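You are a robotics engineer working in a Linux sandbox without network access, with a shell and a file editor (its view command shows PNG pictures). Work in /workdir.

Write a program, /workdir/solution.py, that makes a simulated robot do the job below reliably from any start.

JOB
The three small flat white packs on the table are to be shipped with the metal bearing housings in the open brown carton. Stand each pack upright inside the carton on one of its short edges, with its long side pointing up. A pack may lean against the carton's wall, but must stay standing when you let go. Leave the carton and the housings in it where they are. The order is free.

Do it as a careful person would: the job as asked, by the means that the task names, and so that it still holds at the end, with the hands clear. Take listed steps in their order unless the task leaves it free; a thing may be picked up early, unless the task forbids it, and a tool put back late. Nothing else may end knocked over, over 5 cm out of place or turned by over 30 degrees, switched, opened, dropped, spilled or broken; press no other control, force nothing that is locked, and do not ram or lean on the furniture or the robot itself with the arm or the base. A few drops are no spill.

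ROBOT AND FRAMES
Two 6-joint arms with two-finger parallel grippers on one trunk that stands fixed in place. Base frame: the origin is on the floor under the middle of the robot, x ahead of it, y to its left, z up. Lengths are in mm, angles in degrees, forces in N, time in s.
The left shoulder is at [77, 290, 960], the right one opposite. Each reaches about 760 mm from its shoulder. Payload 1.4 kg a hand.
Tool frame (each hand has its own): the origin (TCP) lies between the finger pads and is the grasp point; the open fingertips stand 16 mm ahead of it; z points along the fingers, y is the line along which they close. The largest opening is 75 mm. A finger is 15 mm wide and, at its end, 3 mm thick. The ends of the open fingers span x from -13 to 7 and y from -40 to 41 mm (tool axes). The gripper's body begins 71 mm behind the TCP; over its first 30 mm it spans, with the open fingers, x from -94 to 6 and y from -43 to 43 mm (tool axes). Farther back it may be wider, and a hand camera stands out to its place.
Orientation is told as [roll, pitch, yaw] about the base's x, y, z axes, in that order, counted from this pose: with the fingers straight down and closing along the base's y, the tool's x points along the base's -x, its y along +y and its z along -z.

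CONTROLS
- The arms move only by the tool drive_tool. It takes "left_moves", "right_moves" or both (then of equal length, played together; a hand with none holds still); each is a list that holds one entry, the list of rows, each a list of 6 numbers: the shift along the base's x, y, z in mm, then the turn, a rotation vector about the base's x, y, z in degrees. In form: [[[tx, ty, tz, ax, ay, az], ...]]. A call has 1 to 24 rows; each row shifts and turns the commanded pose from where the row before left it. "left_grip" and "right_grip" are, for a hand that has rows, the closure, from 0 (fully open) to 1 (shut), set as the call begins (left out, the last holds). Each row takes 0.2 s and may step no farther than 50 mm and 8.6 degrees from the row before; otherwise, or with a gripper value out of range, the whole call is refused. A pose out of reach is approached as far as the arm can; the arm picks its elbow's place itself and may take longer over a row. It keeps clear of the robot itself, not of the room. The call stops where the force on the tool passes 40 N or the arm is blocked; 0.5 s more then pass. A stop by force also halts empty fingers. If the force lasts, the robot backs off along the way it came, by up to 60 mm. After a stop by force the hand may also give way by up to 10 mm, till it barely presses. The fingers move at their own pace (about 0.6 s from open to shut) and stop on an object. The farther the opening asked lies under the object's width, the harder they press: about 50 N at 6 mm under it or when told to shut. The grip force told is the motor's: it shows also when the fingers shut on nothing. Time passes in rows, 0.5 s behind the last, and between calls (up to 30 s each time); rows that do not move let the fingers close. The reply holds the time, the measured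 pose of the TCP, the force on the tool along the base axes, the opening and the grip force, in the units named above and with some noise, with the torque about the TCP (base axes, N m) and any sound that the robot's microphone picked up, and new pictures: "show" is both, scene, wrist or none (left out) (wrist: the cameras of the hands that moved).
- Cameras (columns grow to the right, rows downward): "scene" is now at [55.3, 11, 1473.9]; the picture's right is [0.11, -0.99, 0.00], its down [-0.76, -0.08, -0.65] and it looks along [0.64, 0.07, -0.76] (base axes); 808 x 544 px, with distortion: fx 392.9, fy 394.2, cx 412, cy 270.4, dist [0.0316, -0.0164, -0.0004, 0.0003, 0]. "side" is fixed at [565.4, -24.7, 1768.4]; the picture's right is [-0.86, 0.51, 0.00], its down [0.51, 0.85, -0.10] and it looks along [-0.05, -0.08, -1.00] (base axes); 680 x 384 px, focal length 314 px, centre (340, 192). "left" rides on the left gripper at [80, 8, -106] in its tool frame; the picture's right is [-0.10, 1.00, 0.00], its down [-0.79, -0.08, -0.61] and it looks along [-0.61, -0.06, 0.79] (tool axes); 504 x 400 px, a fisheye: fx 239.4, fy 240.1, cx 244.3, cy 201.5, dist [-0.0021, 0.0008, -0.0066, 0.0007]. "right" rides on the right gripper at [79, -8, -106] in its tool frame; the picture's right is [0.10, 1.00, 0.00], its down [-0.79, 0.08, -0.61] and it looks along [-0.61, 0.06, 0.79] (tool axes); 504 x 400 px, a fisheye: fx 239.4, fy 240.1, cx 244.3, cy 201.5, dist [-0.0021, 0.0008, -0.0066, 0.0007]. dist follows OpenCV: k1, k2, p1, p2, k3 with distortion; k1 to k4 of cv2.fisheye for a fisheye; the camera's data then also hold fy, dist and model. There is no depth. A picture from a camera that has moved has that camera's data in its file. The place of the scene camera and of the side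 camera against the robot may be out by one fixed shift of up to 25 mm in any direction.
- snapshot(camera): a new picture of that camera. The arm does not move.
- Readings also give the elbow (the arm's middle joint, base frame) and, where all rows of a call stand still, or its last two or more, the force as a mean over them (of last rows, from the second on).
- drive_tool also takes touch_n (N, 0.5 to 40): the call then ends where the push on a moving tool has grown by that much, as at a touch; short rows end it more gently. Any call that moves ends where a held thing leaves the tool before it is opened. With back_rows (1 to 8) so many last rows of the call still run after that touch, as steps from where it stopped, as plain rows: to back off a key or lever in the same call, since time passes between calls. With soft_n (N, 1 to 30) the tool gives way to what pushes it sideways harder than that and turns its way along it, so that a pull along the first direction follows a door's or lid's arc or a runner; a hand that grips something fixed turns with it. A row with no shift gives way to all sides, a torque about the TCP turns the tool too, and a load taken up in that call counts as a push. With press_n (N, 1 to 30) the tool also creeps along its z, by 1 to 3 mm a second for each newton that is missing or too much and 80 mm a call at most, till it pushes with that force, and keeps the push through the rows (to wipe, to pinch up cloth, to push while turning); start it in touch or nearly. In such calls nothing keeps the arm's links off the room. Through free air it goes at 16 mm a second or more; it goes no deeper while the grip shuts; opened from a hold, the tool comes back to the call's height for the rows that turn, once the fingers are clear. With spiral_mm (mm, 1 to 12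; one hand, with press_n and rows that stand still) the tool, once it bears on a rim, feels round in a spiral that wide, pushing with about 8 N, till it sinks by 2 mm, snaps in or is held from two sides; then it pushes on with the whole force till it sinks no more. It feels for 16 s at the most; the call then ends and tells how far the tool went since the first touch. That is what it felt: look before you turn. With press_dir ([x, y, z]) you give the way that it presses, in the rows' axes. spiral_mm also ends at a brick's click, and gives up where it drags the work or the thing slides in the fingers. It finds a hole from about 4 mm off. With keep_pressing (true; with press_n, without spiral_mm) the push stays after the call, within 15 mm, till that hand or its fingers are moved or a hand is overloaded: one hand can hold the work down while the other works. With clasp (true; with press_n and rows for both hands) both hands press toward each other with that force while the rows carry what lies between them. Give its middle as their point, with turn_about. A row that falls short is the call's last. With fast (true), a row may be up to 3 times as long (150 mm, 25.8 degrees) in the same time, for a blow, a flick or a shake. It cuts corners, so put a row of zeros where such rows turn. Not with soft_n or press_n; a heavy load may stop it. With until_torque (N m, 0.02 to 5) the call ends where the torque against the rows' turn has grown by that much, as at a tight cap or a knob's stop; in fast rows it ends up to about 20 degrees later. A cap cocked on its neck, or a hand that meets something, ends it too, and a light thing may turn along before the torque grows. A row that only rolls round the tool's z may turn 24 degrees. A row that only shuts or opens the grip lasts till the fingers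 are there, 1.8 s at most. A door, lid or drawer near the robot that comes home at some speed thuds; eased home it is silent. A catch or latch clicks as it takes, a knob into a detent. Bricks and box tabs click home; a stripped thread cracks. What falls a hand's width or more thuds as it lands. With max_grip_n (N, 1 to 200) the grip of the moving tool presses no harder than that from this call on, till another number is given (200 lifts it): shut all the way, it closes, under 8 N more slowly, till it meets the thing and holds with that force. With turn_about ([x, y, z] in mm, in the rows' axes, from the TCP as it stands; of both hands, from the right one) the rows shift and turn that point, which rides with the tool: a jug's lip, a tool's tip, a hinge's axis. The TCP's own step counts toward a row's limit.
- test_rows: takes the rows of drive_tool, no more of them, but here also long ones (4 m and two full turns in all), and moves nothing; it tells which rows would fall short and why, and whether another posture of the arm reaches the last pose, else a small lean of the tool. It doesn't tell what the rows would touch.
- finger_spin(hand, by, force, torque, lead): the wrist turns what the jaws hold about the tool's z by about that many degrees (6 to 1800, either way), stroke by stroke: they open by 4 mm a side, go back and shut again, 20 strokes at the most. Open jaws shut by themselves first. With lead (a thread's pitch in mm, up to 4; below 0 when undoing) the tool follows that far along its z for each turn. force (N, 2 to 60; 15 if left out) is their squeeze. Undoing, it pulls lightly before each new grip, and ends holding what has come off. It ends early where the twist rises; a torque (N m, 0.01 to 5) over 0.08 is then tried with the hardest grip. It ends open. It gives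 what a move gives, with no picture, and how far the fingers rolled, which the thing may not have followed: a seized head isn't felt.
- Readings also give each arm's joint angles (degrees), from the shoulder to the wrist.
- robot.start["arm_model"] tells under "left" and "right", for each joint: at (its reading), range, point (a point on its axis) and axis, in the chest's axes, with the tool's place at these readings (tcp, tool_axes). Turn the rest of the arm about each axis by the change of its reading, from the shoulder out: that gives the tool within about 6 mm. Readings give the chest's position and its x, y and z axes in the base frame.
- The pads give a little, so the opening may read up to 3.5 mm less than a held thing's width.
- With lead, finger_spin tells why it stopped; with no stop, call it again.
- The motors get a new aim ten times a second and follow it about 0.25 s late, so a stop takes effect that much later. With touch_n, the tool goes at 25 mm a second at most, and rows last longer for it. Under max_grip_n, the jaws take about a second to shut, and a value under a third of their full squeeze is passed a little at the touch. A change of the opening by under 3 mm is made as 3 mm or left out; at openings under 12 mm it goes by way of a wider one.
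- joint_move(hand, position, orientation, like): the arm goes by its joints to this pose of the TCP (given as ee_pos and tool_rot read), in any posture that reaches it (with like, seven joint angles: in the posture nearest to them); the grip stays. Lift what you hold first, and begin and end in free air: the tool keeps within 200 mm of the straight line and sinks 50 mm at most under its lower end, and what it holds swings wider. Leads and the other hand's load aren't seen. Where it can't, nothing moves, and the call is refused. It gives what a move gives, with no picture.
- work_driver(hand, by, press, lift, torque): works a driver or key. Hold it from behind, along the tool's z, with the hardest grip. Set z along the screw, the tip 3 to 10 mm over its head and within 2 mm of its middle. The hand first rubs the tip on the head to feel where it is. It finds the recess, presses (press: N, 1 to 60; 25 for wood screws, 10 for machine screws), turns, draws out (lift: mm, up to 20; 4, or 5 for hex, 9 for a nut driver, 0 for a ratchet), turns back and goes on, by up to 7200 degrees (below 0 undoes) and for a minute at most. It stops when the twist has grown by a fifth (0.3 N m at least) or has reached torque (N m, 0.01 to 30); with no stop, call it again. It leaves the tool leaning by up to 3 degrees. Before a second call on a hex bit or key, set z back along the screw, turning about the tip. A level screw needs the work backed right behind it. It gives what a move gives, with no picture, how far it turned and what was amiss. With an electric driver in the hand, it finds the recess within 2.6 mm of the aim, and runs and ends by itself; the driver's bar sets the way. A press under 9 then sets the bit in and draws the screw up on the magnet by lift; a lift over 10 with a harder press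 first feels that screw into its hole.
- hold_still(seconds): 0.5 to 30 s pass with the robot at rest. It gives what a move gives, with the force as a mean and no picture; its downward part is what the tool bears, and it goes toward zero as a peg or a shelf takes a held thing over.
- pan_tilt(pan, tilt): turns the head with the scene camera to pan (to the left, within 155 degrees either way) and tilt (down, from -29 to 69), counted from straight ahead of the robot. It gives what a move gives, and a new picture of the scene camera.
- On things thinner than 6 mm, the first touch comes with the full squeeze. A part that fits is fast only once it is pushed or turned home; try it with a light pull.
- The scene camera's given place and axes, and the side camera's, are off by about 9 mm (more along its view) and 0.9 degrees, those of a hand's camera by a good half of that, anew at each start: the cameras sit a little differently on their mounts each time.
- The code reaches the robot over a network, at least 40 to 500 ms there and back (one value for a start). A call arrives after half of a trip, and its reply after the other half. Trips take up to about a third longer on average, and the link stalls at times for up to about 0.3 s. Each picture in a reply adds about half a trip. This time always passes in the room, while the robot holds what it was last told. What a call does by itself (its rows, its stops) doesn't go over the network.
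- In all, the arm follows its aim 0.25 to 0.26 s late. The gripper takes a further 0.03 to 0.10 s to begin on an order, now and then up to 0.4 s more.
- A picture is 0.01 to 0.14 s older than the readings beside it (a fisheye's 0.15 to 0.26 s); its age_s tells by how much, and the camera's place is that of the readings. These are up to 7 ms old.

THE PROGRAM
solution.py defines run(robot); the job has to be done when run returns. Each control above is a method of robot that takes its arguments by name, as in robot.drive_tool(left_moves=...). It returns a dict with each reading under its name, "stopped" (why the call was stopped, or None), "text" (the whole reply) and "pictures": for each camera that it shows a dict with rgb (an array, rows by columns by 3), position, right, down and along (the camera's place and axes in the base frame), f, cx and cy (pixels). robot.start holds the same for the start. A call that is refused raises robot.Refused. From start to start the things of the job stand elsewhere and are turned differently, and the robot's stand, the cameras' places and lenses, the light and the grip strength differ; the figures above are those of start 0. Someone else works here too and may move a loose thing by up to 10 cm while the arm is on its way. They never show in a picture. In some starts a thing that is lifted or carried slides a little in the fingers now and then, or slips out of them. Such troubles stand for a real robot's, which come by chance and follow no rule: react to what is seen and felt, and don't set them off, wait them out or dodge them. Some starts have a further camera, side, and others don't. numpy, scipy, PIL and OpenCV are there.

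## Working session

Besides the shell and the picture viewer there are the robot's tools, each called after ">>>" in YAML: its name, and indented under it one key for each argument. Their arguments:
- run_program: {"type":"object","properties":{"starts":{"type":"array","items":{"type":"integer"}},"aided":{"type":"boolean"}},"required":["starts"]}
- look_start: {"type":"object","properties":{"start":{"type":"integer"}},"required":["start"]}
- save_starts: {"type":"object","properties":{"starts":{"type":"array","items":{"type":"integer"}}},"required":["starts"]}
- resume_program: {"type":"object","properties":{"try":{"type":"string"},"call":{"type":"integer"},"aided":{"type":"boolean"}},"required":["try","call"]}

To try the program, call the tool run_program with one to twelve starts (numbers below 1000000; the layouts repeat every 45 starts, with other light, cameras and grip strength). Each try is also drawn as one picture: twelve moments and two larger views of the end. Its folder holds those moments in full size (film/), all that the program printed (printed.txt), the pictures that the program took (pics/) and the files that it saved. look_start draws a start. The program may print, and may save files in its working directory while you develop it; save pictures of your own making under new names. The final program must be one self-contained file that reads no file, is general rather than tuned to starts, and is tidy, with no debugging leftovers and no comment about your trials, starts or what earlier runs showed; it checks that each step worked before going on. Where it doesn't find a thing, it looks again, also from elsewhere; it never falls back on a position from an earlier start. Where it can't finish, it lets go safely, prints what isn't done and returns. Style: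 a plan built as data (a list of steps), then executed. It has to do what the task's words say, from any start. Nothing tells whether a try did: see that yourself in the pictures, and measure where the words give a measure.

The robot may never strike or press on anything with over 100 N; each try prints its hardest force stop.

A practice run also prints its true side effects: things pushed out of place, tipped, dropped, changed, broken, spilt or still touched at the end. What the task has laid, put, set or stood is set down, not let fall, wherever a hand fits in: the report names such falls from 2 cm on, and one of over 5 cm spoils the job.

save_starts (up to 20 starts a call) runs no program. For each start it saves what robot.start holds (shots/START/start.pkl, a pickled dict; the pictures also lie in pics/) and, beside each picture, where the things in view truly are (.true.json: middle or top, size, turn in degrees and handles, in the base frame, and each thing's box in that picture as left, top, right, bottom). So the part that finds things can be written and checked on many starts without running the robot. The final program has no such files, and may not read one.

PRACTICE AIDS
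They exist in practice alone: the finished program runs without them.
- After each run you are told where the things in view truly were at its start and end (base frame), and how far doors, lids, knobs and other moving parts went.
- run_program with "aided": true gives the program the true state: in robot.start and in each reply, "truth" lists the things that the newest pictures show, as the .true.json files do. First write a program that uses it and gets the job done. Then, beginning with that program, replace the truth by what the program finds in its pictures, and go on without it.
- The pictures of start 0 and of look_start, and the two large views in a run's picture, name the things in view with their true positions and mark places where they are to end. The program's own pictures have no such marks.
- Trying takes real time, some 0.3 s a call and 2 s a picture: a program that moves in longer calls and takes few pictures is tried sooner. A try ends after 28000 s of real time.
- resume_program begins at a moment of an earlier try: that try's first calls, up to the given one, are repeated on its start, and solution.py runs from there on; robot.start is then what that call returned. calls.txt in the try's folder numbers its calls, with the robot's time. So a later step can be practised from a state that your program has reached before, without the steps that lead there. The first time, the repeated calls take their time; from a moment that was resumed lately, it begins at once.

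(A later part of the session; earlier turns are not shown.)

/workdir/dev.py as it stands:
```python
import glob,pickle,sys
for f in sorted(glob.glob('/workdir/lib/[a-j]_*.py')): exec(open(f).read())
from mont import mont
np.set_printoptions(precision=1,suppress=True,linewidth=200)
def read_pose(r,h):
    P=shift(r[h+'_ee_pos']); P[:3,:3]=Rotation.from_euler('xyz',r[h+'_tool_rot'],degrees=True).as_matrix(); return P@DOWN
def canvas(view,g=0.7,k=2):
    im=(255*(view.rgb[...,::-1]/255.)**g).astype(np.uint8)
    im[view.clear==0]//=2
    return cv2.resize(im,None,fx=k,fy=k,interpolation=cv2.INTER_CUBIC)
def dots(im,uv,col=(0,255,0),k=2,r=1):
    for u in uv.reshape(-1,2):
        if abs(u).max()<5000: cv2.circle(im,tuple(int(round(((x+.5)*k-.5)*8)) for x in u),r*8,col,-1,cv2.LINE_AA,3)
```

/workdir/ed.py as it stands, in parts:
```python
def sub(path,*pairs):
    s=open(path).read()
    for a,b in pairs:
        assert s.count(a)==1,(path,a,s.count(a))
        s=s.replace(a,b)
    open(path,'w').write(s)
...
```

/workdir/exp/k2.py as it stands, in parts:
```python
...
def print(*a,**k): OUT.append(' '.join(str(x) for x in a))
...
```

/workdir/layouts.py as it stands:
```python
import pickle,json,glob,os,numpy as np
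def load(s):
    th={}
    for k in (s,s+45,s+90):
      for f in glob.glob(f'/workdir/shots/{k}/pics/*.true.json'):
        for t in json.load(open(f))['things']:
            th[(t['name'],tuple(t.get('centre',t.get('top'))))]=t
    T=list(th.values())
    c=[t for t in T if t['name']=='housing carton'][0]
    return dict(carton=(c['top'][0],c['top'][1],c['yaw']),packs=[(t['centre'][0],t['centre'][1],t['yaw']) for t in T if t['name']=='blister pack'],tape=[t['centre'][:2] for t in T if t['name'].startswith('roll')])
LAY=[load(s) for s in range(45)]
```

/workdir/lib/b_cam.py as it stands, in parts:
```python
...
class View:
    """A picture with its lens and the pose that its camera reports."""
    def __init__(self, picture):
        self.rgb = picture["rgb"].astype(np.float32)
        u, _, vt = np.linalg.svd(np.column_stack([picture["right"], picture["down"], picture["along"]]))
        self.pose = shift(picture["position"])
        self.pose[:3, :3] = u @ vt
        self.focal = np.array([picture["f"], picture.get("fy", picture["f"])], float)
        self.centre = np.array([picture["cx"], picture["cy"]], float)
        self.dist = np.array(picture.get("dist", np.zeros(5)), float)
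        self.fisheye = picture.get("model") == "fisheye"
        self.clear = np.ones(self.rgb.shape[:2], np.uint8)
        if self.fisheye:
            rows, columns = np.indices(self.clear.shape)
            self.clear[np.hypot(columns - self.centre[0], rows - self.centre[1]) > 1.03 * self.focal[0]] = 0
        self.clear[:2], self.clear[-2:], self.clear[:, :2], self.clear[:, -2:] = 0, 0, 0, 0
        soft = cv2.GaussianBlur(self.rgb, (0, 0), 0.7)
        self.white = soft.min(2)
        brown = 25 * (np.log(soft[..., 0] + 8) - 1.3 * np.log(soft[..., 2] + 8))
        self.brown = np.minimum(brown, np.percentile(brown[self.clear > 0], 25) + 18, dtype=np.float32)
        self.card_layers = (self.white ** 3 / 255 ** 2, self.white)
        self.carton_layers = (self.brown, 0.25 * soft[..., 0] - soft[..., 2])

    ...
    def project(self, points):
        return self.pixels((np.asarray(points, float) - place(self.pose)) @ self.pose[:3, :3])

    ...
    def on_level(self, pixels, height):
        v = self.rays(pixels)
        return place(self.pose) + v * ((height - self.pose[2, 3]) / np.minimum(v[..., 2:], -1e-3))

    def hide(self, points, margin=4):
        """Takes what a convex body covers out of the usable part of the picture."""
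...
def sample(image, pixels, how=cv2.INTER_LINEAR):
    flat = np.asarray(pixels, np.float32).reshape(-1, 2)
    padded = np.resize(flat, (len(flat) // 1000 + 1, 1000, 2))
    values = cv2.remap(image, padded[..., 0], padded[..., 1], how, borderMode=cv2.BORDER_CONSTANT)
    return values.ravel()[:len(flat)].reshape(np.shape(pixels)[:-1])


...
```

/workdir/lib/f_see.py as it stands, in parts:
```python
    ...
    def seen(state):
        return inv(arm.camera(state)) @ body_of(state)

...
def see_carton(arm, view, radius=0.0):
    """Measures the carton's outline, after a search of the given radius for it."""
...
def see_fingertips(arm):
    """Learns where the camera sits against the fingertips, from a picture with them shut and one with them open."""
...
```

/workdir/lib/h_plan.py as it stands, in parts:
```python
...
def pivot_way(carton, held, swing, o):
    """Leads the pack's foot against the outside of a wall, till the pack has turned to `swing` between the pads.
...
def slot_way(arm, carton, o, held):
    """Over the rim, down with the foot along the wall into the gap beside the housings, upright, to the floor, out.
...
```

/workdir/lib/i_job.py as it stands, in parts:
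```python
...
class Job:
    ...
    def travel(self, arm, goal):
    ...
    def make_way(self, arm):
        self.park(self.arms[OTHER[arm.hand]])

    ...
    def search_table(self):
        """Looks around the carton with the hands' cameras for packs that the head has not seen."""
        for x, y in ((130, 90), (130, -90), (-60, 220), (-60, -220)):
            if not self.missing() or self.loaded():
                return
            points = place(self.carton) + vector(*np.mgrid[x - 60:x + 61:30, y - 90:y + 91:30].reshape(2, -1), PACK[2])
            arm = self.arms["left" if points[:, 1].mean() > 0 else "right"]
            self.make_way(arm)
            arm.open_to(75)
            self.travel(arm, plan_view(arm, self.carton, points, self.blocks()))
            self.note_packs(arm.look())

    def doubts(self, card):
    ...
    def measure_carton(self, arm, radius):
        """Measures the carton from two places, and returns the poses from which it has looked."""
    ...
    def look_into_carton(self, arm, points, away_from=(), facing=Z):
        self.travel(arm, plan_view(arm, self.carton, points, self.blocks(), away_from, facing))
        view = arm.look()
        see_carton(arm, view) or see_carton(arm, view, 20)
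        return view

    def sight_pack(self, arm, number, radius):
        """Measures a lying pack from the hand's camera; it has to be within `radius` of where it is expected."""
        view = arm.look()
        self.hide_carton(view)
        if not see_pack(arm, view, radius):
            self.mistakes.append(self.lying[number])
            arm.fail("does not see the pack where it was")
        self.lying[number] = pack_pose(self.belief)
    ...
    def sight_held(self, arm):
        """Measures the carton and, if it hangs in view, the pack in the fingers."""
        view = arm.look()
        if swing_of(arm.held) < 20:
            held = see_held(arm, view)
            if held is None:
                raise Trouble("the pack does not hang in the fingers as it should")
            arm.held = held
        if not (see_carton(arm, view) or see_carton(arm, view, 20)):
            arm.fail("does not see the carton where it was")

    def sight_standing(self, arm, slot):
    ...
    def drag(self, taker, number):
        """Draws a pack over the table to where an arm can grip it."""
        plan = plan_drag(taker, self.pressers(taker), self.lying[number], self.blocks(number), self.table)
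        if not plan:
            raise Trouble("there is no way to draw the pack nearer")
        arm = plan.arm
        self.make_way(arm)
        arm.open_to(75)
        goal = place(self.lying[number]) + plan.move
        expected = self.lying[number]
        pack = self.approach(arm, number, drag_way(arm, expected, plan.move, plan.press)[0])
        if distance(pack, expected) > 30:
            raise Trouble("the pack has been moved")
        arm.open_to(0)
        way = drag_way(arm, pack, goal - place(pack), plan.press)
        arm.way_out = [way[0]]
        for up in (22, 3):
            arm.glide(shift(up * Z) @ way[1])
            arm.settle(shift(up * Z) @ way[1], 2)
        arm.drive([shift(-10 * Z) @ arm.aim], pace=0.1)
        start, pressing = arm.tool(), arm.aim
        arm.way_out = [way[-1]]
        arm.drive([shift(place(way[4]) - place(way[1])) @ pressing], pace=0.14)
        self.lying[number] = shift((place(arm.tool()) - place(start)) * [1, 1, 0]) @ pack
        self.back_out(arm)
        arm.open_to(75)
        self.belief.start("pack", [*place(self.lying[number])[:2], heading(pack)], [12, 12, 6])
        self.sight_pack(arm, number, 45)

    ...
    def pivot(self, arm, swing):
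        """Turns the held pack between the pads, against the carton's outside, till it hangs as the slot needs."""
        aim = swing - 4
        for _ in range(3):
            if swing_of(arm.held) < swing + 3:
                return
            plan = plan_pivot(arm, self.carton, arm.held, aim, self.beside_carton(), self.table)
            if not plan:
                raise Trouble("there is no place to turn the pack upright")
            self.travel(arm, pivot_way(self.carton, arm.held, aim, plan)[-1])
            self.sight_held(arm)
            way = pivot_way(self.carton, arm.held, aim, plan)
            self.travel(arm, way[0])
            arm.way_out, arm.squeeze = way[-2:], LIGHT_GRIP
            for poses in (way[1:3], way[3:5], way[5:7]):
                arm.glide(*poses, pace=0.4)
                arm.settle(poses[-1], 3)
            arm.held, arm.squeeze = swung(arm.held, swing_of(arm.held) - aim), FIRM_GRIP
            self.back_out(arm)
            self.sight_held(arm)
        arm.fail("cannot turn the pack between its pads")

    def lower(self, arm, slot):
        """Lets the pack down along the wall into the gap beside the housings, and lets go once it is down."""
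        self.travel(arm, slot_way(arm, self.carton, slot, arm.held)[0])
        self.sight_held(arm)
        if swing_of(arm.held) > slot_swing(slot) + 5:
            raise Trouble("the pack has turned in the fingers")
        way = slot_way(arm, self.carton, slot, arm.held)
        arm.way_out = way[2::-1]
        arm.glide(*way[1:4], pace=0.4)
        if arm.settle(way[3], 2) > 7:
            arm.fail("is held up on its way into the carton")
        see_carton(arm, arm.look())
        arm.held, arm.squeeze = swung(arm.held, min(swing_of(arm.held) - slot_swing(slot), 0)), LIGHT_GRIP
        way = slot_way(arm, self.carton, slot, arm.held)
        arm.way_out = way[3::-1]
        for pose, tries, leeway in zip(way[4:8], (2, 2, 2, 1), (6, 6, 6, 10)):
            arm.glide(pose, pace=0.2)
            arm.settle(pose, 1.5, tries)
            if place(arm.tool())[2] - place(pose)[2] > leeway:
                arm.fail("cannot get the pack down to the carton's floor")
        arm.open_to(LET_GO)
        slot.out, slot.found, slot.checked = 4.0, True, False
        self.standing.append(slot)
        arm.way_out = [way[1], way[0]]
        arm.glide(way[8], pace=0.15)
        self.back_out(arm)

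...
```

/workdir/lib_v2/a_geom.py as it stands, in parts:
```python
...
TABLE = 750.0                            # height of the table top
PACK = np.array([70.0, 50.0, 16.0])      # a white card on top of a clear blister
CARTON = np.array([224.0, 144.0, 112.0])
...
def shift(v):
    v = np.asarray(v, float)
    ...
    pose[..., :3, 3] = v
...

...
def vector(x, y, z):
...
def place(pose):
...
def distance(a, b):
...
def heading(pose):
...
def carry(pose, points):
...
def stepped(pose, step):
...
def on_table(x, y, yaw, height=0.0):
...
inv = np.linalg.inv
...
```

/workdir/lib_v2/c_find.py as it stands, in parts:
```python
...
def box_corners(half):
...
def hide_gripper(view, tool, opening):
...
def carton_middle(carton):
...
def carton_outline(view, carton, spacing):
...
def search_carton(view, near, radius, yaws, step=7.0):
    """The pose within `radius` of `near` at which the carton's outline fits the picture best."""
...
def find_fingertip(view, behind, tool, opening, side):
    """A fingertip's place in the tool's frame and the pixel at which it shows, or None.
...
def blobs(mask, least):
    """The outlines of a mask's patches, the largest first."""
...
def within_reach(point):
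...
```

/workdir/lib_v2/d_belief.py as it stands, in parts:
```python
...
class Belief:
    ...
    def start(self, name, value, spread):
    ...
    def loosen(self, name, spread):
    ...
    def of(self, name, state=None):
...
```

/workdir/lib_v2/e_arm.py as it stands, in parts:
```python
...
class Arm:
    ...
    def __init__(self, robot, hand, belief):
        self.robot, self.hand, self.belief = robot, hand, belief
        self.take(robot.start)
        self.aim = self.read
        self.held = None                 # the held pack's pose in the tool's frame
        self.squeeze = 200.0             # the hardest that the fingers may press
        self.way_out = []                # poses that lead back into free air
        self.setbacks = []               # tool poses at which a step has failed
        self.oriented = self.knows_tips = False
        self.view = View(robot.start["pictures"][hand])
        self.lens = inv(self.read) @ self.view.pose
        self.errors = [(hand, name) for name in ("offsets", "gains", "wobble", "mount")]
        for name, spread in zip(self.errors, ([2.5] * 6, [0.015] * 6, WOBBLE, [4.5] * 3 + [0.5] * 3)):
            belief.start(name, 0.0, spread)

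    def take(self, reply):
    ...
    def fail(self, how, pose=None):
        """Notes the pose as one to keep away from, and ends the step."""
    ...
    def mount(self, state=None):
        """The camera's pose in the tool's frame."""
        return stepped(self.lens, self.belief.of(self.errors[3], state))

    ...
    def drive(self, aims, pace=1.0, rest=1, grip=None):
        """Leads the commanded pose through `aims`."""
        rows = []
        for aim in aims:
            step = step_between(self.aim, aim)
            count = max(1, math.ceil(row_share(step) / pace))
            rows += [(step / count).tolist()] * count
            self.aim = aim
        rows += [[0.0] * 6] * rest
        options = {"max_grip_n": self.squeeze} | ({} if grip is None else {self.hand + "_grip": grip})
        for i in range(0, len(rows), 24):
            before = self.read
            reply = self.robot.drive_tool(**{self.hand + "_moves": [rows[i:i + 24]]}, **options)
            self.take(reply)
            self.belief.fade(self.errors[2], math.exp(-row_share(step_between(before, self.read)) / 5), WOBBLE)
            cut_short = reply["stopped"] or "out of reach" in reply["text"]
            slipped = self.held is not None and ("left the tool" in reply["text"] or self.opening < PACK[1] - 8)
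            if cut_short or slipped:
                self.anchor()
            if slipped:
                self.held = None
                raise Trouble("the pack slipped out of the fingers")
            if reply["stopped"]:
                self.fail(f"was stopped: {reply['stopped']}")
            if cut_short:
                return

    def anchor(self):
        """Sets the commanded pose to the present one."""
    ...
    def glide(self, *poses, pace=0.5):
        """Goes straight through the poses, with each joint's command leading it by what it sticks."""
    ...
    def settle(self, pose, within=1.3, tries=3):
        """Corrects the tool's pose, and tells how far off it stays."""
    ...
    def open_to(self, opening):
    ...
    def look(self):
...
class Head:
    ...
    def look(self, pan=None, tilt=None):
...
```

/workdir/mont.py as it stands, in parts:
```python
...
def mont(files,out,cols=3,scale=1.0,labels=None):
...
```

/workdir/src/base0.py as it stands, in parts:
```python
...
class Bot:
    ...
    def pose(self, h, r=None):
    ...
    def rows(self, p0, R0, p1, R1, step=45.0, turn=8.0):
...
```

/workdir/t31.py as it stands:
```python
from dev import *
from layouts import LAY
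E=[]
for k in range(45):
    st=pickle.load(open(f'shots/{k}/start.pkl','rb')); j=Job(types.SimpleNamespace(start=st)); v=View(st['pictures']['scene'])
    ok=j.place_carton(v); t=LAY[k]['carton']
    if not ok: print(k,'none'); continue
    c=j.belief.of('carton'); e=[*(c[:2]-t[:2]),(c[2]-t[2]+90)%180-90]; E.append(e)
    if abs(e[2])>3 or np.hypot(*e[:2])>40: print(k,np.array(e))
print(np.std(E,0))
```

View /workdir/v/a.png

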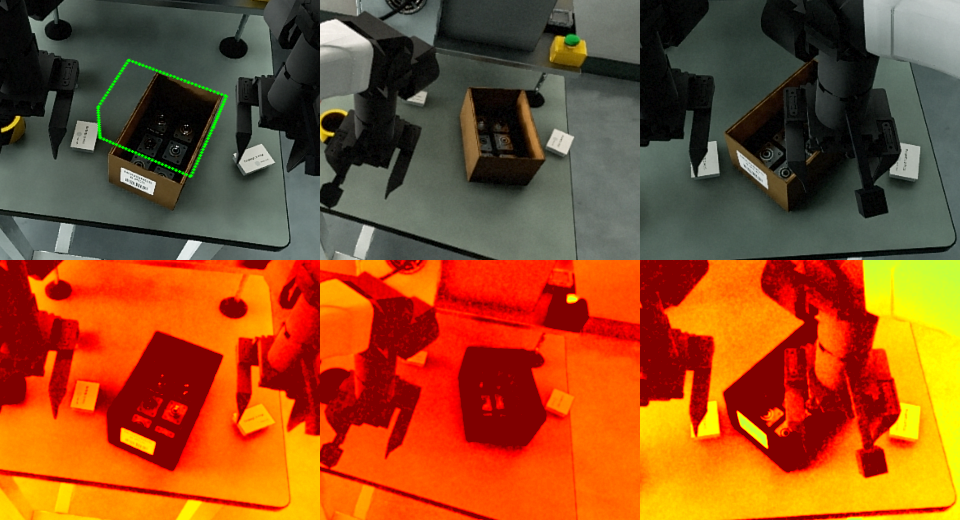

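```bash
cd /workdir && cat > t33.py <<'E'
from dev import *
from layouts import LAY
R=[]
for k in range(50):
    st=pickle.load(open(f'shots/{k}/start.pkl','rb')); v=View(st['pictures']['scene'])
    soft=cv2.GaussianBlur(v.rgb,(0,0),0.7); b=25*(np.log(soft[...,0]+8)-1.3*np.log(soft[...,2]+8))
    C=on_table(*LAY[k%45]['carton']); p,_,o=carton_outline(v,C,8); at=carry(carton_middle(C),p); ac=o@C[:3,:3].T
    out=np.percentile(sample(b,v.project(at+35*ac)),35); ins=np.median(sample(b,v.project(at-25*ac)))
    g=vector(*np.mgrid[300:650:10,-400:400:10],TABLE); gb=sample(b,v.project(g))
    R.append([out-np.percentile(b,25),out-np.percentile(b,50),out-np.percentile(gb,25),out-np.percentile(gb,35),ins-out])
R=np.array(R); print(R.min(0),np.median(R,0),R.max(0))
E
python t33.py
```

```text
[ 1.2 -2.3  1.4  0.5  7.8] [ 5.1  1.9  4.1  2.8 25.3] [ 8.4  4.9  6.6  5.4 36.8]
```

```bash
cd /workdir && cat > t34.py <<'E'
from dev import *
from layouts import LAY
for k in map(int,sys.argv[1:]):
    st=pickle.load(open(f'shots/{k}/start.pkl','rb')); view=View(st['pictures']['scene'])
    red, green, blue = np.moveaxis(cv2.GaussianBlur(view.rgb, (0, 0), 1.2), -1, 0)
    brown = (red > 1.15 * green + 2) & (green > 1.2 * blue + 1) & (red < 3 * green)
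    print(k,LAY[k%45]['carton'])
    for blob in blobs(brown, 200)[:6]:
        m=view.on_level(cv2.minAreaRect(blob)[0], TABLE + CARTON[2] / 2)
        s,c=search_carton(view, m, 84, np.arange(0, 180, 6)); print('  ',cv2.contourArea(blob),m,round(s,1),place(c),round(heading(c)))
    s,c=search_carton(view,np.array(LAY[k%45]['carton']),42,np.arange(0,180,6)); print('  true',round(s,1),place(c),round(heading(c)))
E
python t34.py 8 16 19 3 5
```

```text
8 (466.0, -30.0, -18.0)
   8914.5 [465.3 -23.5 806. ] 6.0 [514.3 -16.5 750. ] 72
   816.0 [ 998.7 -267.8  806. ] 2.6 [1082.7 -267.8  750. ] 162
   379.5 [438.7 289.6 806. ] 2.9 [480.7 352.6 750. ] 126
  true 5.0 [459. -30. 750.] 168
16 (638.0, -90.0, -167.0)
   6285.0 [ 668.4 -130.6  806. ] 4.3 [ 668.4 -123.6  750. ] 12
   3376.5 [ 918.8 1704.9  806. ] 3.4 [ 995.8 1725.9  750. ] 0
   866.0 [1083.1 -316.9  806. ] 2.5 [1076.1 -239.9  750. ] 90
   814.5 [1583.1 2431.6  806. ] 5.2 [1576.1 2494.6  750. ] 60
   461.5 [ 959.2 2110.3  806. ] 3.9 [ 959.2 2033.3  750. ] 66
   344.0 [565.1 329.6 806. ] 2.9 [586.1 252.6 750. ] 126
  true 4.0 [ 666. -118.  750.] 18
19 (449.0, -35.0, -46.0)
   2523.5 [467.7  29.9 806. ] 4.4 [453.7 -26.1 750. ] 132
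   455.0 [347.9 337.6 806. ] 3.8 [424.9 337.6 750. ] 36
  true 4.9 [456. -28. 750.] 132
3 (528.0, 6.0, -16.0)
   1488.5 [502.5  72.6 806. ] 6.2 [516.5  23.6 750. ] 168
   921.0 [322.8 419.5 806. ] 3.3 [392.8 433.5 750. ] 150
   594.0 [648.9 -12.7 806. ] 3.2 [571.9   8.3 750. ] 162
   486.5 [ 655.  1589.1  806. ] 1.1 [ 585.  1547.1  750. ] 174
  true 6.5 [521.  27. 750.] 168
5 (453.0, 16.0, 119.0)
   7503.0 [479.1  15.8 806. ] 7.9 [458.1   1.8 750. ] 120
   648.0 [ 996.2 -218.6  806. ] 3.7 [1073.2 -204.6  750. ] 168
  true 8.1 [453.   2. 750.] 120
```

```bash
cd /workdir && cat > t35.py <<'E'
from dev import *
from layouts import LAY
from multiprocessing import Pool
def one(a):
    k,cap=a
    st=pickle.load(open(f'shots/{k}/start.pkl','rb')); view=View(st['pictures']['scene'])
    soft=cv2.GaussianBlur(view.rgb,(0,0),0.7); b=25*(np.log(soft[...,0]+8)-1.3*np.log(soft[...,2]+8))
    view.brown=np.minimum(b,np.percentile(b,25)+cap,dtype=np.float32)
    red, green, blue = np.moveaxis(cv2.GaussianBlur(view.rgb, (0, 0), 1.2), -1, 0)
    brown = (red > 1.15 * green + 2) & (green > 1.2 * blue + 1) & (red < 3 * green)
    ms=[view.on_level(cv2.minAreaRect(blob)[0], TABLE + CARTON[2] / 2) for blob in blobs(brown, 200)]
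    t=LAY[k%45]['carton']; good=bad=0
    for m in ms[:4]:
        if not within_reach(m): continue
        s,c=search_carton(view, m, 84, np.arange(0, 180, 6))
        if np.hypot(*(place(c)[:2]-t[:2]))<55 and abs((heading(c)-t[2]+90)%180-90)<10: good=max(good,s)
        else: bad=max(bad,s)
    return good,bad
with Pool(2) as p:
  for cap in (18,26,34,200):
    R=np.array(p.map(one,[(k,cap) for k in range(50)])); print(cap,'good',np.sort(R[:,0])[:8],'bad',np.sort(R[:,1])[-5:],'wrong',np.nonzero(R[:,1]>=R[:,0])[0],flush=True)
E
OMP_NUM_THREADS=1 python t35.py
```

```text
18 good [0.  4.3 4.4 5.1 5.3 5.3 5.3 5.4] bad [4.8 5.  5.5 5.7 6. ] wrong [8]
26 good [0.  7.3 7.7 8.5 9.  9.1 9.4 9.4] bad [6.3 6.5 7.5 7.6 9. ] wrong [8]
34 good [ 8.2  8.8  9.9 10.1 10.6 10.8 10.9 11.2] bad [6.6 7.4 7.6 7.8 8. ] wrong []
200 good [ 8.5  9.1 10.1 10.6 10.9 11.2 11.3 11.3] bad [6.7 7.4 8.2 8.3 8.5] wrong []
```

```bash
cd /workdir && cat t30.py; cat ed.py; ls runs | tail -20
```

```text
from dev import *
R=[];N=[]
rng=np.random.default_rng(0)
for r in sorted(glob.glob(sys.argv[1])):
    for i,l in enumerate(pickle.load(open(r+'/log.pkl','rb'))):
        if 'c' not in l['tag'].split() or 'tool' not in l or l['step']=='check': continue
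        row=[]; d=rng.normal(size=6)*[4,4,0,0,0,.7]
        for k in (0,1,2,3):
            v=View(l['pic']); v.pose=l['cam']; hide_gripper(v,l['tool'],l['opening'])
            if l.get('held') is not None: v.hide(carry(l['tool']@l['held'],box_corners(PACK/2)))
            if k: v.brown=np.minimum(v.brown,[0,-19,np.percentile(v.brown[v.clear>0],25)+18,np.percentile(v.brown[v.clear>0],25)+13][k])
            lay=(v.brown,v.carton_layers[1]); c=stepped(l['carton'],d)
            e=carton_outline(v,c,5.0); D=np.diag(np.square([3]*3+[.6]*3))
            row.append(fit_edges(v,lay,e,inv(v.pose)@carton_middle(c),D,(9,6,4,3)).share)
            c=search_carton(v,place(c),20,heading(c)+np.linspace(-5,5,9))[1]; e=carton_outline(v,c,5.0)
            row.append(max(fit_edges(v,lay,e,inv(v.pose)@carton_middle(c),D,re).share for re in ((14,10,6,4,3),(7,7,5,4,3))))
        R.append(row); N.append(f'{r[5:]}:{i}')
R=np.array(R); np.set_printoptions(precision=2)
print(len(R),R.mean(0),(R<0.7).sum(0),(R<0.6).sum(0))
for n,x in zip(N,R):
    if x[[4,5]].max()<0.68: print(n,x)
def sub(path,*pairs):
    s=open(path).read()
    for a,b in pairs:
        assert s.count(a)==1,(path,a,s.count(a))
        s=s.replace(a,b)
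    open(path,'w').write(s)
def between(path,a,b,new):
    s=open(path).read(); i=s.index(a); k=len(s) if b is None else s.index(b,i)
    open(path,'w').write(s[:i]+new+s[k:])
009_start62
010_start34
010_start8
011_start0
012_start107
013_start11
014_start11
015_start10
016_start17
017_start17
018_start17
019_start17
019_start2
019_start24
019_start9
020_start16
020_start17
020_start24
020_start7
021_start16
```

```bash
cd /workdir && cat > t36.py <<'E'
from dev import *
from multiprocessing import Pool
L=[(r[5:],i,l) for r in sorted(glob.glob(sys.argv[1])) for i,l in enumerate(pickle.load(open(r+'/log.pkl','rb'))) if 'c' in l['tag'].split() and 'tool' in l][::2]
def one(n):
    r,i,l=L[n]; rng=np.random.default_rng(n); d=rng.normal(size=6)*[15,15,0,0,0,2]; row=[]
    v=View(l['pic']); v.pose=l['cam']; hide_gripper(v,l['tool'],l['opening'])
    if l.get('held') is not None: v.hide(carry(l['tool']@l['held'],box_corners(PACK/2)))
    soft=cv2.GaussianBlur(v.rgb,(0,0),0.7); b=25*(np.log(soft[...,0]+8)-1.3*np.log(soft[...,2]+8))
    for cap in (18,26,34,200):
        v.brown=np.minimum(b,np.percentile(b[v.clear>0],25)+cap,dtype=np.float32); c=stepped(l['carton'],d)
        c=search_carton(v,place(c),50,heading(c)+np.linspace(-12,12,9))[1]
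        row.append(distance(c,l['carton']))
    return row
with Pool(2) as p: R=np.array(p.map(one,range(len(L))))
print(len(R),np.median(R,0),(R>10).sum(0),(R>16).sum(0))
for l,x in zip(L,R):
    if x.max()>16: print(l[:2],l[2]['step'],x)
E
OMP_NUM_THREADS=1 python t36.py 'runs/0[12][09]_*'
```

```text
Traceback (most recent call last):
  File "/workdir/t36.py", line 3, in <module>
    L=[(r[5:],i,l) for r in sorted(glob.glob(sys.argv[1])) for i,l in enumerate(pickle.load(open(r+'/log.pkl','rb'))) if 'c' in l['tag'].split() and 'tool' in l][::2]
                                                                                                                                ~^^^^^^^
TypeError: tuple indices must be integers or slices, not str
```

```bash
cd /workdir && OMP_NUM_THREADS=1 python t36.py 'runs/020_*'
```

```text
87 [3.6 3.6 3.9 4. ] [5 6 6 6] [2 2 3 3]
('020_start16', 5) orient [17.2 17.2 17.2 19.2]
('020_start16', 20) lower [15.  33.7 33.7 33.7]
('020_start7', 13) lower [17.5 14.7 20.5 20.5]
```

```bash
cd /workdir && python - <<'E'
from ed import *
sub('lib/b_cam.py',("np.percentile(brown[self.clear > 0], 25) + 18, dtype=np.float32)","np.percentile(brown[self.clear > 0], 25) + (18 if self.fisheye else 40),\n                                dtype=np.float32)"))
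E
python t31.py; ls runs/020_start16/ runs/020_start16/pics | head -30; sed -n 24,32p runs/020_start16/calls.txt | cut -c1-150; grep -h tips runs/020_*/log.txt runs/019_*/log.txt
```

```text
[9.9 9.3 0.9]
runs/020_start16/:
calls.txt
film
film.png
log.pkl
log.txt
pics
printed.txt
solution.py

runs/020_start16/pics:
000_left.json
000_left.png
000_right.json
000_right.png
000_scene.json
000_scene.png
000_side.json
000_side.png
003_scene.json
003_scene.png
004_left.json
004_left.png
006_left.json
006_left.png
009_left.json
009_left.png
011_left.json
011_left.png
014_right.json
24 33.7 s snapshot
25 41.4 s drive_tool
26 41.4 s snapshot
27 43.4 s drive_tool
28 43.4 s snapshot
29 45.6 s drive_tool
30 45.7 s snapshot
31 49.4 s drive_tool
32 49.5 s snapshot
  tips True [-7.4  0.2 13.8  0.  -0.  -0. ]
  tips False [ 1.1  1.4 -1.2 -0.2 -0.2  0. ]
  tips False [ 1.1  1.3 -1.  -0.2 -0.1  0. ]
  tips True [ 2.3  0.8 -1.3 -0.2 -0.2 -0.1]
  tips True [-3.3 -0.3  7.6 -0.3  0.  -0.1]
  tips True [ 3.4 -3.9  3.4 -0.1  0.   0.3]
  tips True [ 4.9 -3.2 -3.7 -0.1 -0.4  0. ]
  tips False [-1.5  2.8 -5.   0.3 -0.4 -0.1]
  tips True [-5.   0.8  4.3 -0.1 -0.5  0. ]
  tips False [ 9.6  2.7  1.9 -0.3  0.3 -0.1]
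  tips True [-3.3 -0.4  7.8 -0.4  0.  -0. ]
  tips True [ 3.3 -4.   3.3 -0.1  0.1  0.3]
  tips False [ 4.1  6.1 -0.9 -0.2  0.  -0.2]
  tips False [ 8.6  3.6 -5.4 -0.  -0.1 -0.1]
  tips True [ 6.2 -0.6  1.9 -0.2  0.1  0. ]
  tips True [ 5.  -3.7 -5.  -0.2 -0.3 -0.1]
  tips False [-4.1  1.5  1.  -0.  -0.4 -0.1]
  tips True [-2.6 -5.6  0.3 -0.   0.2  0.1]
  tips False [ 2.8  2.5  0.5 -0.  -0.1  0. ]
```

```bash
cd /workdir && cat > t37.py <<'E'
from dev import *
import json,os
def pic(f):
    j=json.load(open(f[:-4]+'.json')); j['rgb']=cv2.imread(f)[...,::-1]; return j
ims=[]
for r in sorted(glob.glob(sys.argv[1])):
    L=pickle.load(open(r+'/log.pkl','rb')); fs=sorted(glob.glob(r+'/pics/*_left.png')+glob.glob(r+'/pics/*_right.png'))
    known=[l['pic']['rgb'] for l in L]
    flags=[any(k.shape==im.shape and abs(k[::7,::7].astype(int)-im[::7,::7]).mean()<1 for k in known) for im in (cv2.imread(f)[...,::-1] for f in fs)]
    for a in range(len(fs)-1):
        n=[int(os.path.basename(f)[:3]) for f in fs[a:a+2]]
        if not flags[a] and not flags[a+1] and n[1]==n[0]+2 and n[0]>0 and flags[a-1]:
            hand='left' if 'left' in fs[a] else 'right'
            b,v=View(pic(fs[a])),View(pic(fs[a+1]))
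            st=pickle.load(open('shots/0/start.pkl','rb')); lens=inv(read_pose(st,hand))@View(st['pictures'][hand]).pose
            tool=v.pose@inv(lens); out=[]; row=[]
            for side in (1,-1):
                t=find_fingertip(v,b,tool,75,side); at=v.project(carry(tool,[[7,side*37.5,16]]))[0]
                c,rw=np.round(at).astype(int); im=canvas(v,0.5,4); dots(im,at,(0,0,255),4,2)
                if t: dots(im,t[1],(0,255,0),4,2)
                row.append(im[4*(rw-25):4*(rw+25),4*(c-22):4*(c+22)]); out.append(None if t is None else t[1]-at)
            print(r[5:],n,hand,out); ims.append(np.hstack(row))
mont(ims,'v/a.png',4,0.9,range(len(ims)))
E
python t37.py 'runs/020_*'
```

```text
020_start16 [33, 35] right [array([7.2, 2.4]), array([-9.2,  1.6])]
020_start16 [255, 257] left [array([-4.4,  3.2]), None]
020_start16 [311, 313] left [array([-2.8,  1.6]), array([-0.2,  1.4])]
020_start17 [27, 29] left [array([1.6, 2.4]), array([-5.4,  2.6])]
020_start17 [89, 91] right [array([6.4, 6. ]), array([4.6, 7.2])]
020_start24 [116, 118] right [array([15.6, 17.8]), array([-10.4,  -2.8])]
020_start7 [193, 195] right [array([-6.6, 14. ]), array([-2.6, 12.2])]
```

View /workdir/v/a.png

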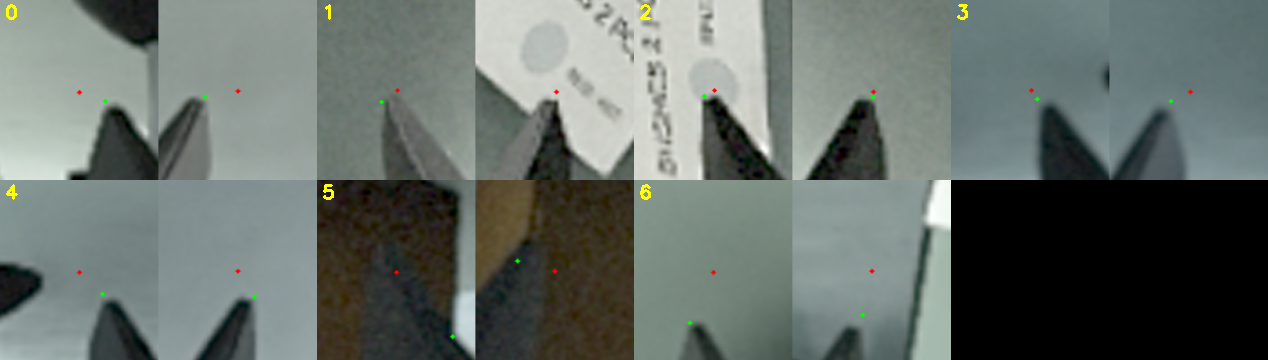

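```bash
cd /workdir && for s in 16 17 24 7; do echo == $s; grep -E -B1 -A3 "tips" runs/020_start$s/log.txt | grep -E "tips|pack" | sed -E 's/est\(c\).*true-est//; s/ +/ /g' | cut -c1-110; done
```

```text
== 16
 [9] pack 1.00 [ 684.1 -267.3 161.6] [ 8.4 -5.2 0. ] tilt 0
 tips True [-7.4 0.2 13.8 0. -0. -0. ]
trouble: there is no way to grip the pack
 [33] pack 1.00 [666.5 232.7 95.3] [ 1.2 -6.3 0. ] tilt 0
 tips False [ 1.1 1.4 -1.2 -0.2 -0.2 0. ]
 [34] pack 1.00 [469.3 170.1 94.7] [-0.4 2.8 0. ] tilt 0
#161 t248.6 grip the pack with the right hand right 0
 [35] pack 1.00 [469.2 169. 94.2] [0.3 4.4 0. ] tilt 0
 [44] pack 1.00 [754. 133.9 88.7] [ 1.6 -3.9 0. ] tilt 0
 tips False [ 1.1 1.3 -1. -0.2 -0.1 0. ]
 [45] pack 0.00 [570.2 35.5 88.7] [ 73. -89.8 30. ] tilt 90
trouble: the left hand does not see the pack where it was
 [57] pack 1.00 [739. 124.6 82.9] [ 0.7 -7.3 0. ] tilt 0
 tips True [ 2.3 0.8 -1.3 -0.2 -0.2 -0.1]
 [58] pack 0.00 [525.2 65. 82.9] [ 111.6 -129.4 30. ] tilt 90
trouble: the left hand does not see the pack where it was
== 17
 [7] pack 1.00 [466.6 168.7 163.3] [ 9.3 -3.8 0. ] tilt 0
 tips True [-3.3 -0.3 7.6 -0.3 0. -0.1]
 [8] pack 1.00 [470.8 168.9 163.2] [ 6.9 -4.8 0. ] tilt 0
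 [9] pack 1.00 [470.6 167.4 162.9] [ 7.9 -3.8 0. ] tilt 0
#34 t60.2 turn the pack upright left -11
 [15] pack 1.00 [ 425.7 -248.5 172.8] [0.8 0.2 0. ] tilt 0
 tips True [ 3.4 -3.9 3.4 -0.1 0. 0.3]
 [16] pack 1.00 [ 428.4 -248.9 173. ] [0.8 1.6 0. ] tilt 0
 [17] pack 1.00 [ 428.3 -248.5 172.9] [0.6 1.3 0. ] tilt 0
#82 t132.8 turn the pack upright right -11
== 24
 [8] pack 1.00 [490.4 254. 12.1] [-7.3 -7. 0. ] tilt 0
 tips True [ 4.9 -3.2 -3.7 -0.1 -0.4 0. ]
 [9] pack 1.00 [489. 254.2 12.2] [-7.1 -6.3 0. ] tilt 0
 [10] pack 1.00 [488.7 255.1 12.5] [-7.3 -6.6 0. ] tilt 0
#35 t52.0 turn the pack upright left -11
 [23] pack 1.00 [ 471.1 -248.6 81.8] [-3.1 1.1 0. ] tilt 0
 tips False [-1.5 2.8 -5. 0.3 -0.4 -0.1]
 [24] pack 0.99 [ 471.2 -248.2 81.9] [-2.8 1. 0. ] tilt 0
 [25] pack 1.00 [ 471.4 -247.3 81.9] [-2.4 0.1 0. ] tilt 0
#105 t159.9 turn the pack upright right -7
== 7
 [8] pack 1.00 [540.5 239.7 38.3] [-4.9 3.2 0. ] tilt 0
 tips True [-5. 0.8 4.3 -0.1 -0.5 0. ]
 [9] pack 1.00 [541.2 241.2 38.2] [-0.6 0.5 0. ] tilt 0
 [10] pack 1.00 [542. 240.9 38.2] [-1.5 0.5 0. ] tilt 0
#37 t61.6 turn the pack upright left -11
 [33] pack 1.00 [ 602.8 -214.2 176.9] [6.5 5. 0. ] tilt 0
 tips False [ 9.6 2.7 1.9 -0.3 0.3 -0.1]
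 [34] pack 1.00 [ 552.7 -118.8 177.2] [7.4 1.5 0. ] tilt 0
#175 t277.4 grip the pack with the left hand left 0
 [35] pack 1.00 [ 559.5 -115.9 178. ] [ 2.2 -3.6 0. ] tilt 0
```

```bash
cd /workdir && python - <<'E'
from ed import *
sub('lib/e_arm.py',
 ("[4.5] * 3 + [0.5] * 3)):","[4, 4, 8, 0.5, 0.5, 0.5])):"),
 ("        return stepped(self.lens, self.belief.of(self.errors[3], state))","        return self.lens @ stepped(np.eye(4), self.belief.of(self.errors[3], state))"),
 ("""            reply = self.robot.drive_tool(**{self.hand + "_moves": [rows[i:i + 24]]}, **options)
            self.take(reply)
""","""            try:
                reply = self.robot.drive_tool(**{self.hand + "_moves": [rows[i:i + 24]]}, **options)
            except self.robot.Refused as refusal:
                self.anchor()
                self.fail(f"was refused a move: {refusal}")
            self.take(reply)
"""))
sub('lib/i_job.py',
 ("""        self.make_way(arm)
        arm.open_to(75)
        arm.look()
        tried = self.measure_carton(arm, 70)
""","""        self.make_way(arm)
        arm.knows_tips = see_fingertips(arm)
        tried = self.measure_carton(arm, 70)
"""),
 ("""        view = arm.look()
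        see_carton(arm, view) or see_carton(arm, view, 20)
        return view
""","""        view = arm.look()
        self.sight_carton(arm, view)
        return view

    def sight_carton(self, arm, view):
        \"\"\"Measures the carton, searching farther and farther for it, and tells whether it is seen.\"\"\"
        if see_carton(arm, view) or see_carton(arm, view, 20):
            return True
        self.belief.loosen("carton", [15, 15, 4])
        return see_carton(arm, view, 50) > 0
"""),
 ("""        if not (see_carton(arm, view) or see_carton(arm, view, 20)):
            arm.fail("does not see the carton where it was")
""","""        if not self.sight_carton(arm, view):
            arm.fail("does not see the carton where it was")

    def line_up(self, arm, pose_of):
        \"\"\"Goes to a pose that depends on where the carton and the held pack are, and measures both from there.\"\"\"
        for _ in range(3):
            self.travel(arm, pose_of())
            self.sight_held(arm)
            if distance(arm.tool(), pose_of()) < 12:
                return
        arm.fail("cannot line up with the carton")
"""),
 ("""        arm.drive([shift(-10 * Z) @ arm.aim], pace=0.1)
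        start, pressing = arm.tool(), arm.aim
        arm.way_out = [way[-1]]
        arm.drive([shift(place(way[4]) - place(way[1])) @ pressing], pace=0.14)
""","""        pressing = shift(-min(11 + 2 * len(arm.setbacks), 17) * Z) @ way[1:5]
        arm.glide(pressing[0], pace=0.1)
        start, arm.way_out = arm.tool(), [way[-1]]
        arm.glide(*pressing[1:], pace=0.14)
"""),
 ("""            self.travel(arm, pivot_way(self.carton, arm.held, aim, plan)[-1])
            self.sight_held(arm)
""","""            self.line_up(arm, lambda: pivot_way(self.carton, arm.held, aim, plan)[-1])
"""),
 ("""        self.travel(arm, slot_way(arm, self.carton, slot, arm.held)[0])
        self.sight_held(arm)
""","""        self.line_up(arm, lambda: slot_way(arm, self.carton, slot, arm.held)[0])
"""),
 ("""        arm.way_out = way[2::-1]
        arm.glide(*way[1:4], pace=0.4)
""","""        arm.settle(way[0], 3)
        arm.way_out = way[2::-1]
        arm.glide(*way[1:4], pace=0.4)
"""))
E
export OMP_NUM_THREADS=1; (python t15.py $(seq 0 2 44) > /tmp/a.txt &  python t15.py $(seq 1 2 44) > /tmp/b.txt; wait); cat /tmp/a.txt /tmp/b.txt | sort -n
```

```text
0 2s  Gr44 ..P3 ..L21r16t-30 | Dl170 .Gr44 ..P3 ..L21r16t-30 | Dl170 Gl44 H[ 490. -150.] Gr44 ..P3 ..L21r16t-30 | 2s
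1 4s  Gl36 .P3 .L4r7 | Dl95 Gl44 .P1 ..L3r7 | Dr200 Gr40 .P1 .L1 | 1s
2 3s  Gr44 .P1 ..L1 | ..Gr44 ..P1 .L1 | Dl80 Gl44 ..P1 ..L1 | 2s
3 6s  Gl32 .P4 ..L1 | Dl65 ..Gl44 ..P1 ..L4 | Dl110 Gl44 ..P1 ..L2 | 1s
4 4s  .Gl40 ..P5 ..L2 | Gl28 ..P10 .L0 | Dl80 ..Gl40 ..P5 .L0 | 2s
5 3s  Gr44 .P4 .L3 | .Gl44 ..P5 ..L1 | Gl32 ..P8 .L0 | 2s
7 2s  Gl44 ..P3 .L7t-24 | Dl80 Gl44 ..P3 .L6t24 | Dr110 .Gl44 ..P3 .L6t24 | 1s
9 2s  Gl44 ..P3 ..L2 | Gl44 .P3 .L1 | Gr44 ..P5 ..L3 | 2s
11 2s  .Gr48 ..P0 ..L2 | Dr80 Gr44 ..P1 ..L2 | Dl230 Gl36 .P4 .L7r7t-18 | 1s
13 2s  Gl44 .P3 ..L26r16d16t24 | Gl28 .P10 .L26r16d16t24 | Dl65 Gl44 ..P3 ..L26r16d16t24 | 1s
15 2s  Gl44 ..P1 ..L3 | .Gl28 ..P5 ..L2 | Gl20 NO-pivot 1s
17 4s  Gr44 ..P1 ..L0 | Gl44 .P2 .L0 | .Gr28 ..P6 .L0 | 1s
19 4s  .Gl44 ..P4 ..L1 | Gl44 ..P4 ..L1 | Dr35 .Gr44 ..P1 ..L1 | 2s
21 2s  ..Gl48 ..P1 ..L4t18 | Gl32 ..P4 .L4 | Dl140 Gl44 ..P1 ..L1 | 1s
23 2s  .Gr0 NO-pivot 0s
25 3s  Gr44 ..P0 ..L2 | Gl44 ..P1 ..L1 | .Gr44 ..P0 ..L1 | 1s
27 2s  Gr44 .P5 ..L1 | Gl44 P3 ..L7r7t-18 | Gl44 ..P3 .L7r11 | 1s
29 3s  Gl44 ..P0 .L0 | .Gl28 ..P5 ..L1 | Gl28 ..P5 ..L0 | 1s
31 2s  Gr48 ..P2 .L9d9t24 | Dl125 .Gr48 ..P2 .L9d9t24 | Dl215 Gl44 H[ 460. -120.] Gr44 ..P3 .L9t-30 | 1s
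33 2s  Gr44 ..P5 .L1 | Gl32 ..P8 ..L3 | NO-grip 2s
35 2s  Gr44 ..P1 .L6r7 | Gl36 .P6 ..L11r7t30 | Dr230 .Gr44 .P1 .L3r7 | 1s
37 2s  Gr44 ..P1 ..L2 | Gl44 ..P1 .L3 | Gl44 ..P1 .L1 | 1s
39 2s  Gr44 .P3 ..L11r7t30 | Gl28 ..P5 ..L1 | NO-grip 1s
41 3s  Gr44 .P1 .L2 | Gl44 .P3 ..L0 | Dl50 Gl44 ..P3 ..L1 | 1s
43 3s  Gr44 .P1 .L2 | Gl44 .P2 .L0 | Gl20 NO-pivot 1sTraceback (most recent call last):
  File "/workdir/t15.py", line 16, in <module>
    j=job(k); t=time.time(); P=plan_packing(j); s=f'{k} {time.time()-t:.0f}s '; t=time.time()
                               ~~~~~~~~~~~~^^^
  File "<string>", line 72, in plan_packing
dev.Trouble: there is no place left in the carton that a hand can reach
```

```bash
cd /workdir && export OMP_NUM_THREADS=1; (python t15.py $(seq 8 4 44) > /tmp/a.txt &  python t15.py $(seq 10 4 44) > /tmp/b.txt; wait); cat /tmp/a.txt /tmp/b.txt | sort -n; python - <<'E'
from layouts import LAY
for k in (0,6,13,7,30,31,35,40,15,23,38,43,22,32,33,39): print(k,LAY[k])
E
```

```text
8 3s  Gl44 .P4 .L1 | .Gr40 ..P1 ..L1 | Dr95 Gr44 .P1 .L1 | 1s
10 2s  Gr44 ..P0 ..L2 | Gl44 .P3 ..L11r7d9t-24 | Dr140 .Gr44 ..P0 ..L2 | 1s
12 2s  Gl44 ..P3 .L1 | Gl40 .P3 ..L1 | Gr44 P4 ..L1 | 1s
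14 3s  Gl36 .P6 ..L1 | Gr32 ..P8 .L2 | Dl80 Gl44 ..P4 ..L1 | 2s
16 2s  Dr20 Gr36 ..P4 .L6t24 | Dl200 Gl44 H[490.  30.] Gr44 ..P3 ..L9t-30 | Dl215 Gl44 H[490.  30.] Gr44 ..P3 ..L4t-18 | 1s
18 2s  Gr44 ..P4 ..L1 | Gl44 ..P2 ..L4 | .Gr40 ..P4 .L1 | 2s
20 2s  Gr44 ..P2 .L7t-18 | Gl36 .P6 ..L8r7t-24 | Dl170 .Gr44 ..P2 ..L6t18 | 1s
22 3s  Gl44 ..P1 .L2 | Gl28 .P6 ..L0 | NO-grip 1s
24 3s  Gr44 .P1 ..L2 | Gl44 ..P1 ..L1 | Gl36 .P2 ..L1 | 1s
26 2s  Gr44 ..P2 .L4r7 | Gl32 .P4 ..L4t18 | Dl185 Gl32 ..P4 ..L3d9 | 1s
28 3s  Gr44 ..P5 .L0 | Gl44 ..P1 ..L2 | Gl44 .P1 ..L0 | 2s
30 2s  Gr44 ..P3 ..L13r7t-30 | Gl44 ..P4 ..L18r7d16t30 | Dl230 Gl36 .P7 ..L18r7d16t30 | 1s
32 3s  Gr44 ..P1 .L1 | Gl28 ..P9 ..L3 | NO-grip 1s
34 3s  .Gl44 ..P0 ..L2 | Gl44 ..P0 .L1 | Gl40 ..P0 .L1 | 1s
36 2s  Gr44 ..P4 .L1 | Gl44 .P4 .L10d9t-24 | .Gr44 .P4 ..L2 | 2s
38 2s  Gl44 ..P6 .L7r7t-18 | Gr16 NO-pivot 1s
40 2s  Gr44 ..P3 ..L10r7t30 | .Gr44 ..P3 ..L5r7t18 | Dl170 .Gr44 ..P3 .L10r11 | 1s
42 2s  Gr44 ..P5 ..L6t-18 | Gl44 .P1 ..L3r7 | Gl44 .P1 .L1 | 1s
44 3s  Gl44 .P2 .L2 | Gr40 .P2 .L1 | Dl170 .Gl44 .P2 ..L0 | 1s
0 {'carton': (642.0, -32.0, -19.0), 'packs': [(652.0, -214.0, 4.0), (695.0, 150.0, -123.0), (659.0, 248.0, -69.0)], 'tape': [[541.0, 325.0]]}
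6 {'carton': (642.0, 24.0, 92.0), 'packs': [(473.0, -140.0, 63.0), (659.0, 265.0, -154.0), (510.0, 219.0, 3.0)], 'tape': [[478.0, 375.0]]}
13 {'carton': (625.0, 22.0, -89.0), 'packs': [(413.0, -135.0, -59.0), (687.0, 193.0, 20.0), (535.0, 326.0, 98.0)], 'tape': [[460.0, 425.0]]}
7 {'carton': (623.0, 28.0, -23.0), 'packs': [(600.0, -212.0, -3.0), (650.0, 217.0, 38.0), (535.0, 241.0, 37.0)], 'tape': [[492.0, 375.0]]}
30 {'carton': (635.0, -21.0, -15.0), 'packs': [(486.0, -190.0, 153.0), (724.0, 200.0, -90.0), (493.0, 255.0, 157.0)], 'tape': [[529.0, 375.0]]}
31 {'carton': (637.0, -31.0, -147.0), 'packs': [(573.0, -216.0, 173.0), (749.0, 200.0, -90.0), (659.0, 206.0, -172.0)], 'tape': [[554.0, 375.0]]}
35 {'carton': (599.0, -54.0, 172.0), 'packs': [(555.0, -257.0, -15.0), (615.0, 203.0, 131.0), (429.0, 178.0, -50.0)], 'tape': [[434.0, 325.0]]}
40 {'carton': (596.0, -9.0, -123.0), 'packs': [(589.0, -195.0, -146.0), (628.0, 200.0, -90.0), (407.0, 153.0, 82.0)], 'tape': [[433.0, 375.0]]}
15 {'carton': (551.0, 105.0, -44.0), 'packs': [(418.0, -121.0, -109.0), (591.0, 368.0, -138.0), (467.0, 364.0, -91.0)], 'tape': [[405.0, 473.0]]}
23 {'carton': (465.0, -405.0, -124.0), 'packs': [(312.0, -521.0, 152.0), (699.0, -345.0, -135.0), (540.0, -195.0, 76.0)], 'tape': []}
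38 {'carton': (566.0, -7.0, -149.0), 'packs': [(530.0, -198.0, -49.0), (716.0, 200.0, -90.0), (606.0, 197.0, -157.0)], 'tape': [[521.0, 375.0]]}
43 {'carton': (456.0, 78.0, -8.0), 'packs': [(602.0, -161.0, -24.0), (630.0, 285.0, -6.0), (448.0, 241.0, -154.0)], 'tape': []}
22 {'carton': (391.0, 41.0, -88.0), 'packs': [(351.0, -129.0, -5.0), (591.0, 293.0, 177.0), (459.0, 292.0, 42.0)], 'tape': [[355.0, 418.0]]}
32 {'carton': (489.0, 41.0, 77.0), 'packs': [(516.0, -197.0, -153.0), (626.0, 167.0, 94.0), (597.0, 304.0, 9.0)], 'tape': [[484.0, 375.0]]}
33 {'carton': (476.0, 8.0, -83.0), 'packs': [(564.0, -174.0, -126.0), (634.0, 229.0, 65.0), (542.0, 191.0, -54.0)], 'tape': [[427.0, 375.0]]}
39 {'carton': (510.0, 140.0, 83.0), 'packs': [(499.0, -97.0, -127.0), (674.0, 203.0, 34.0), (561.0, 326.0, -87.0)], 'tape': [[405.0, 424.0]]}
```

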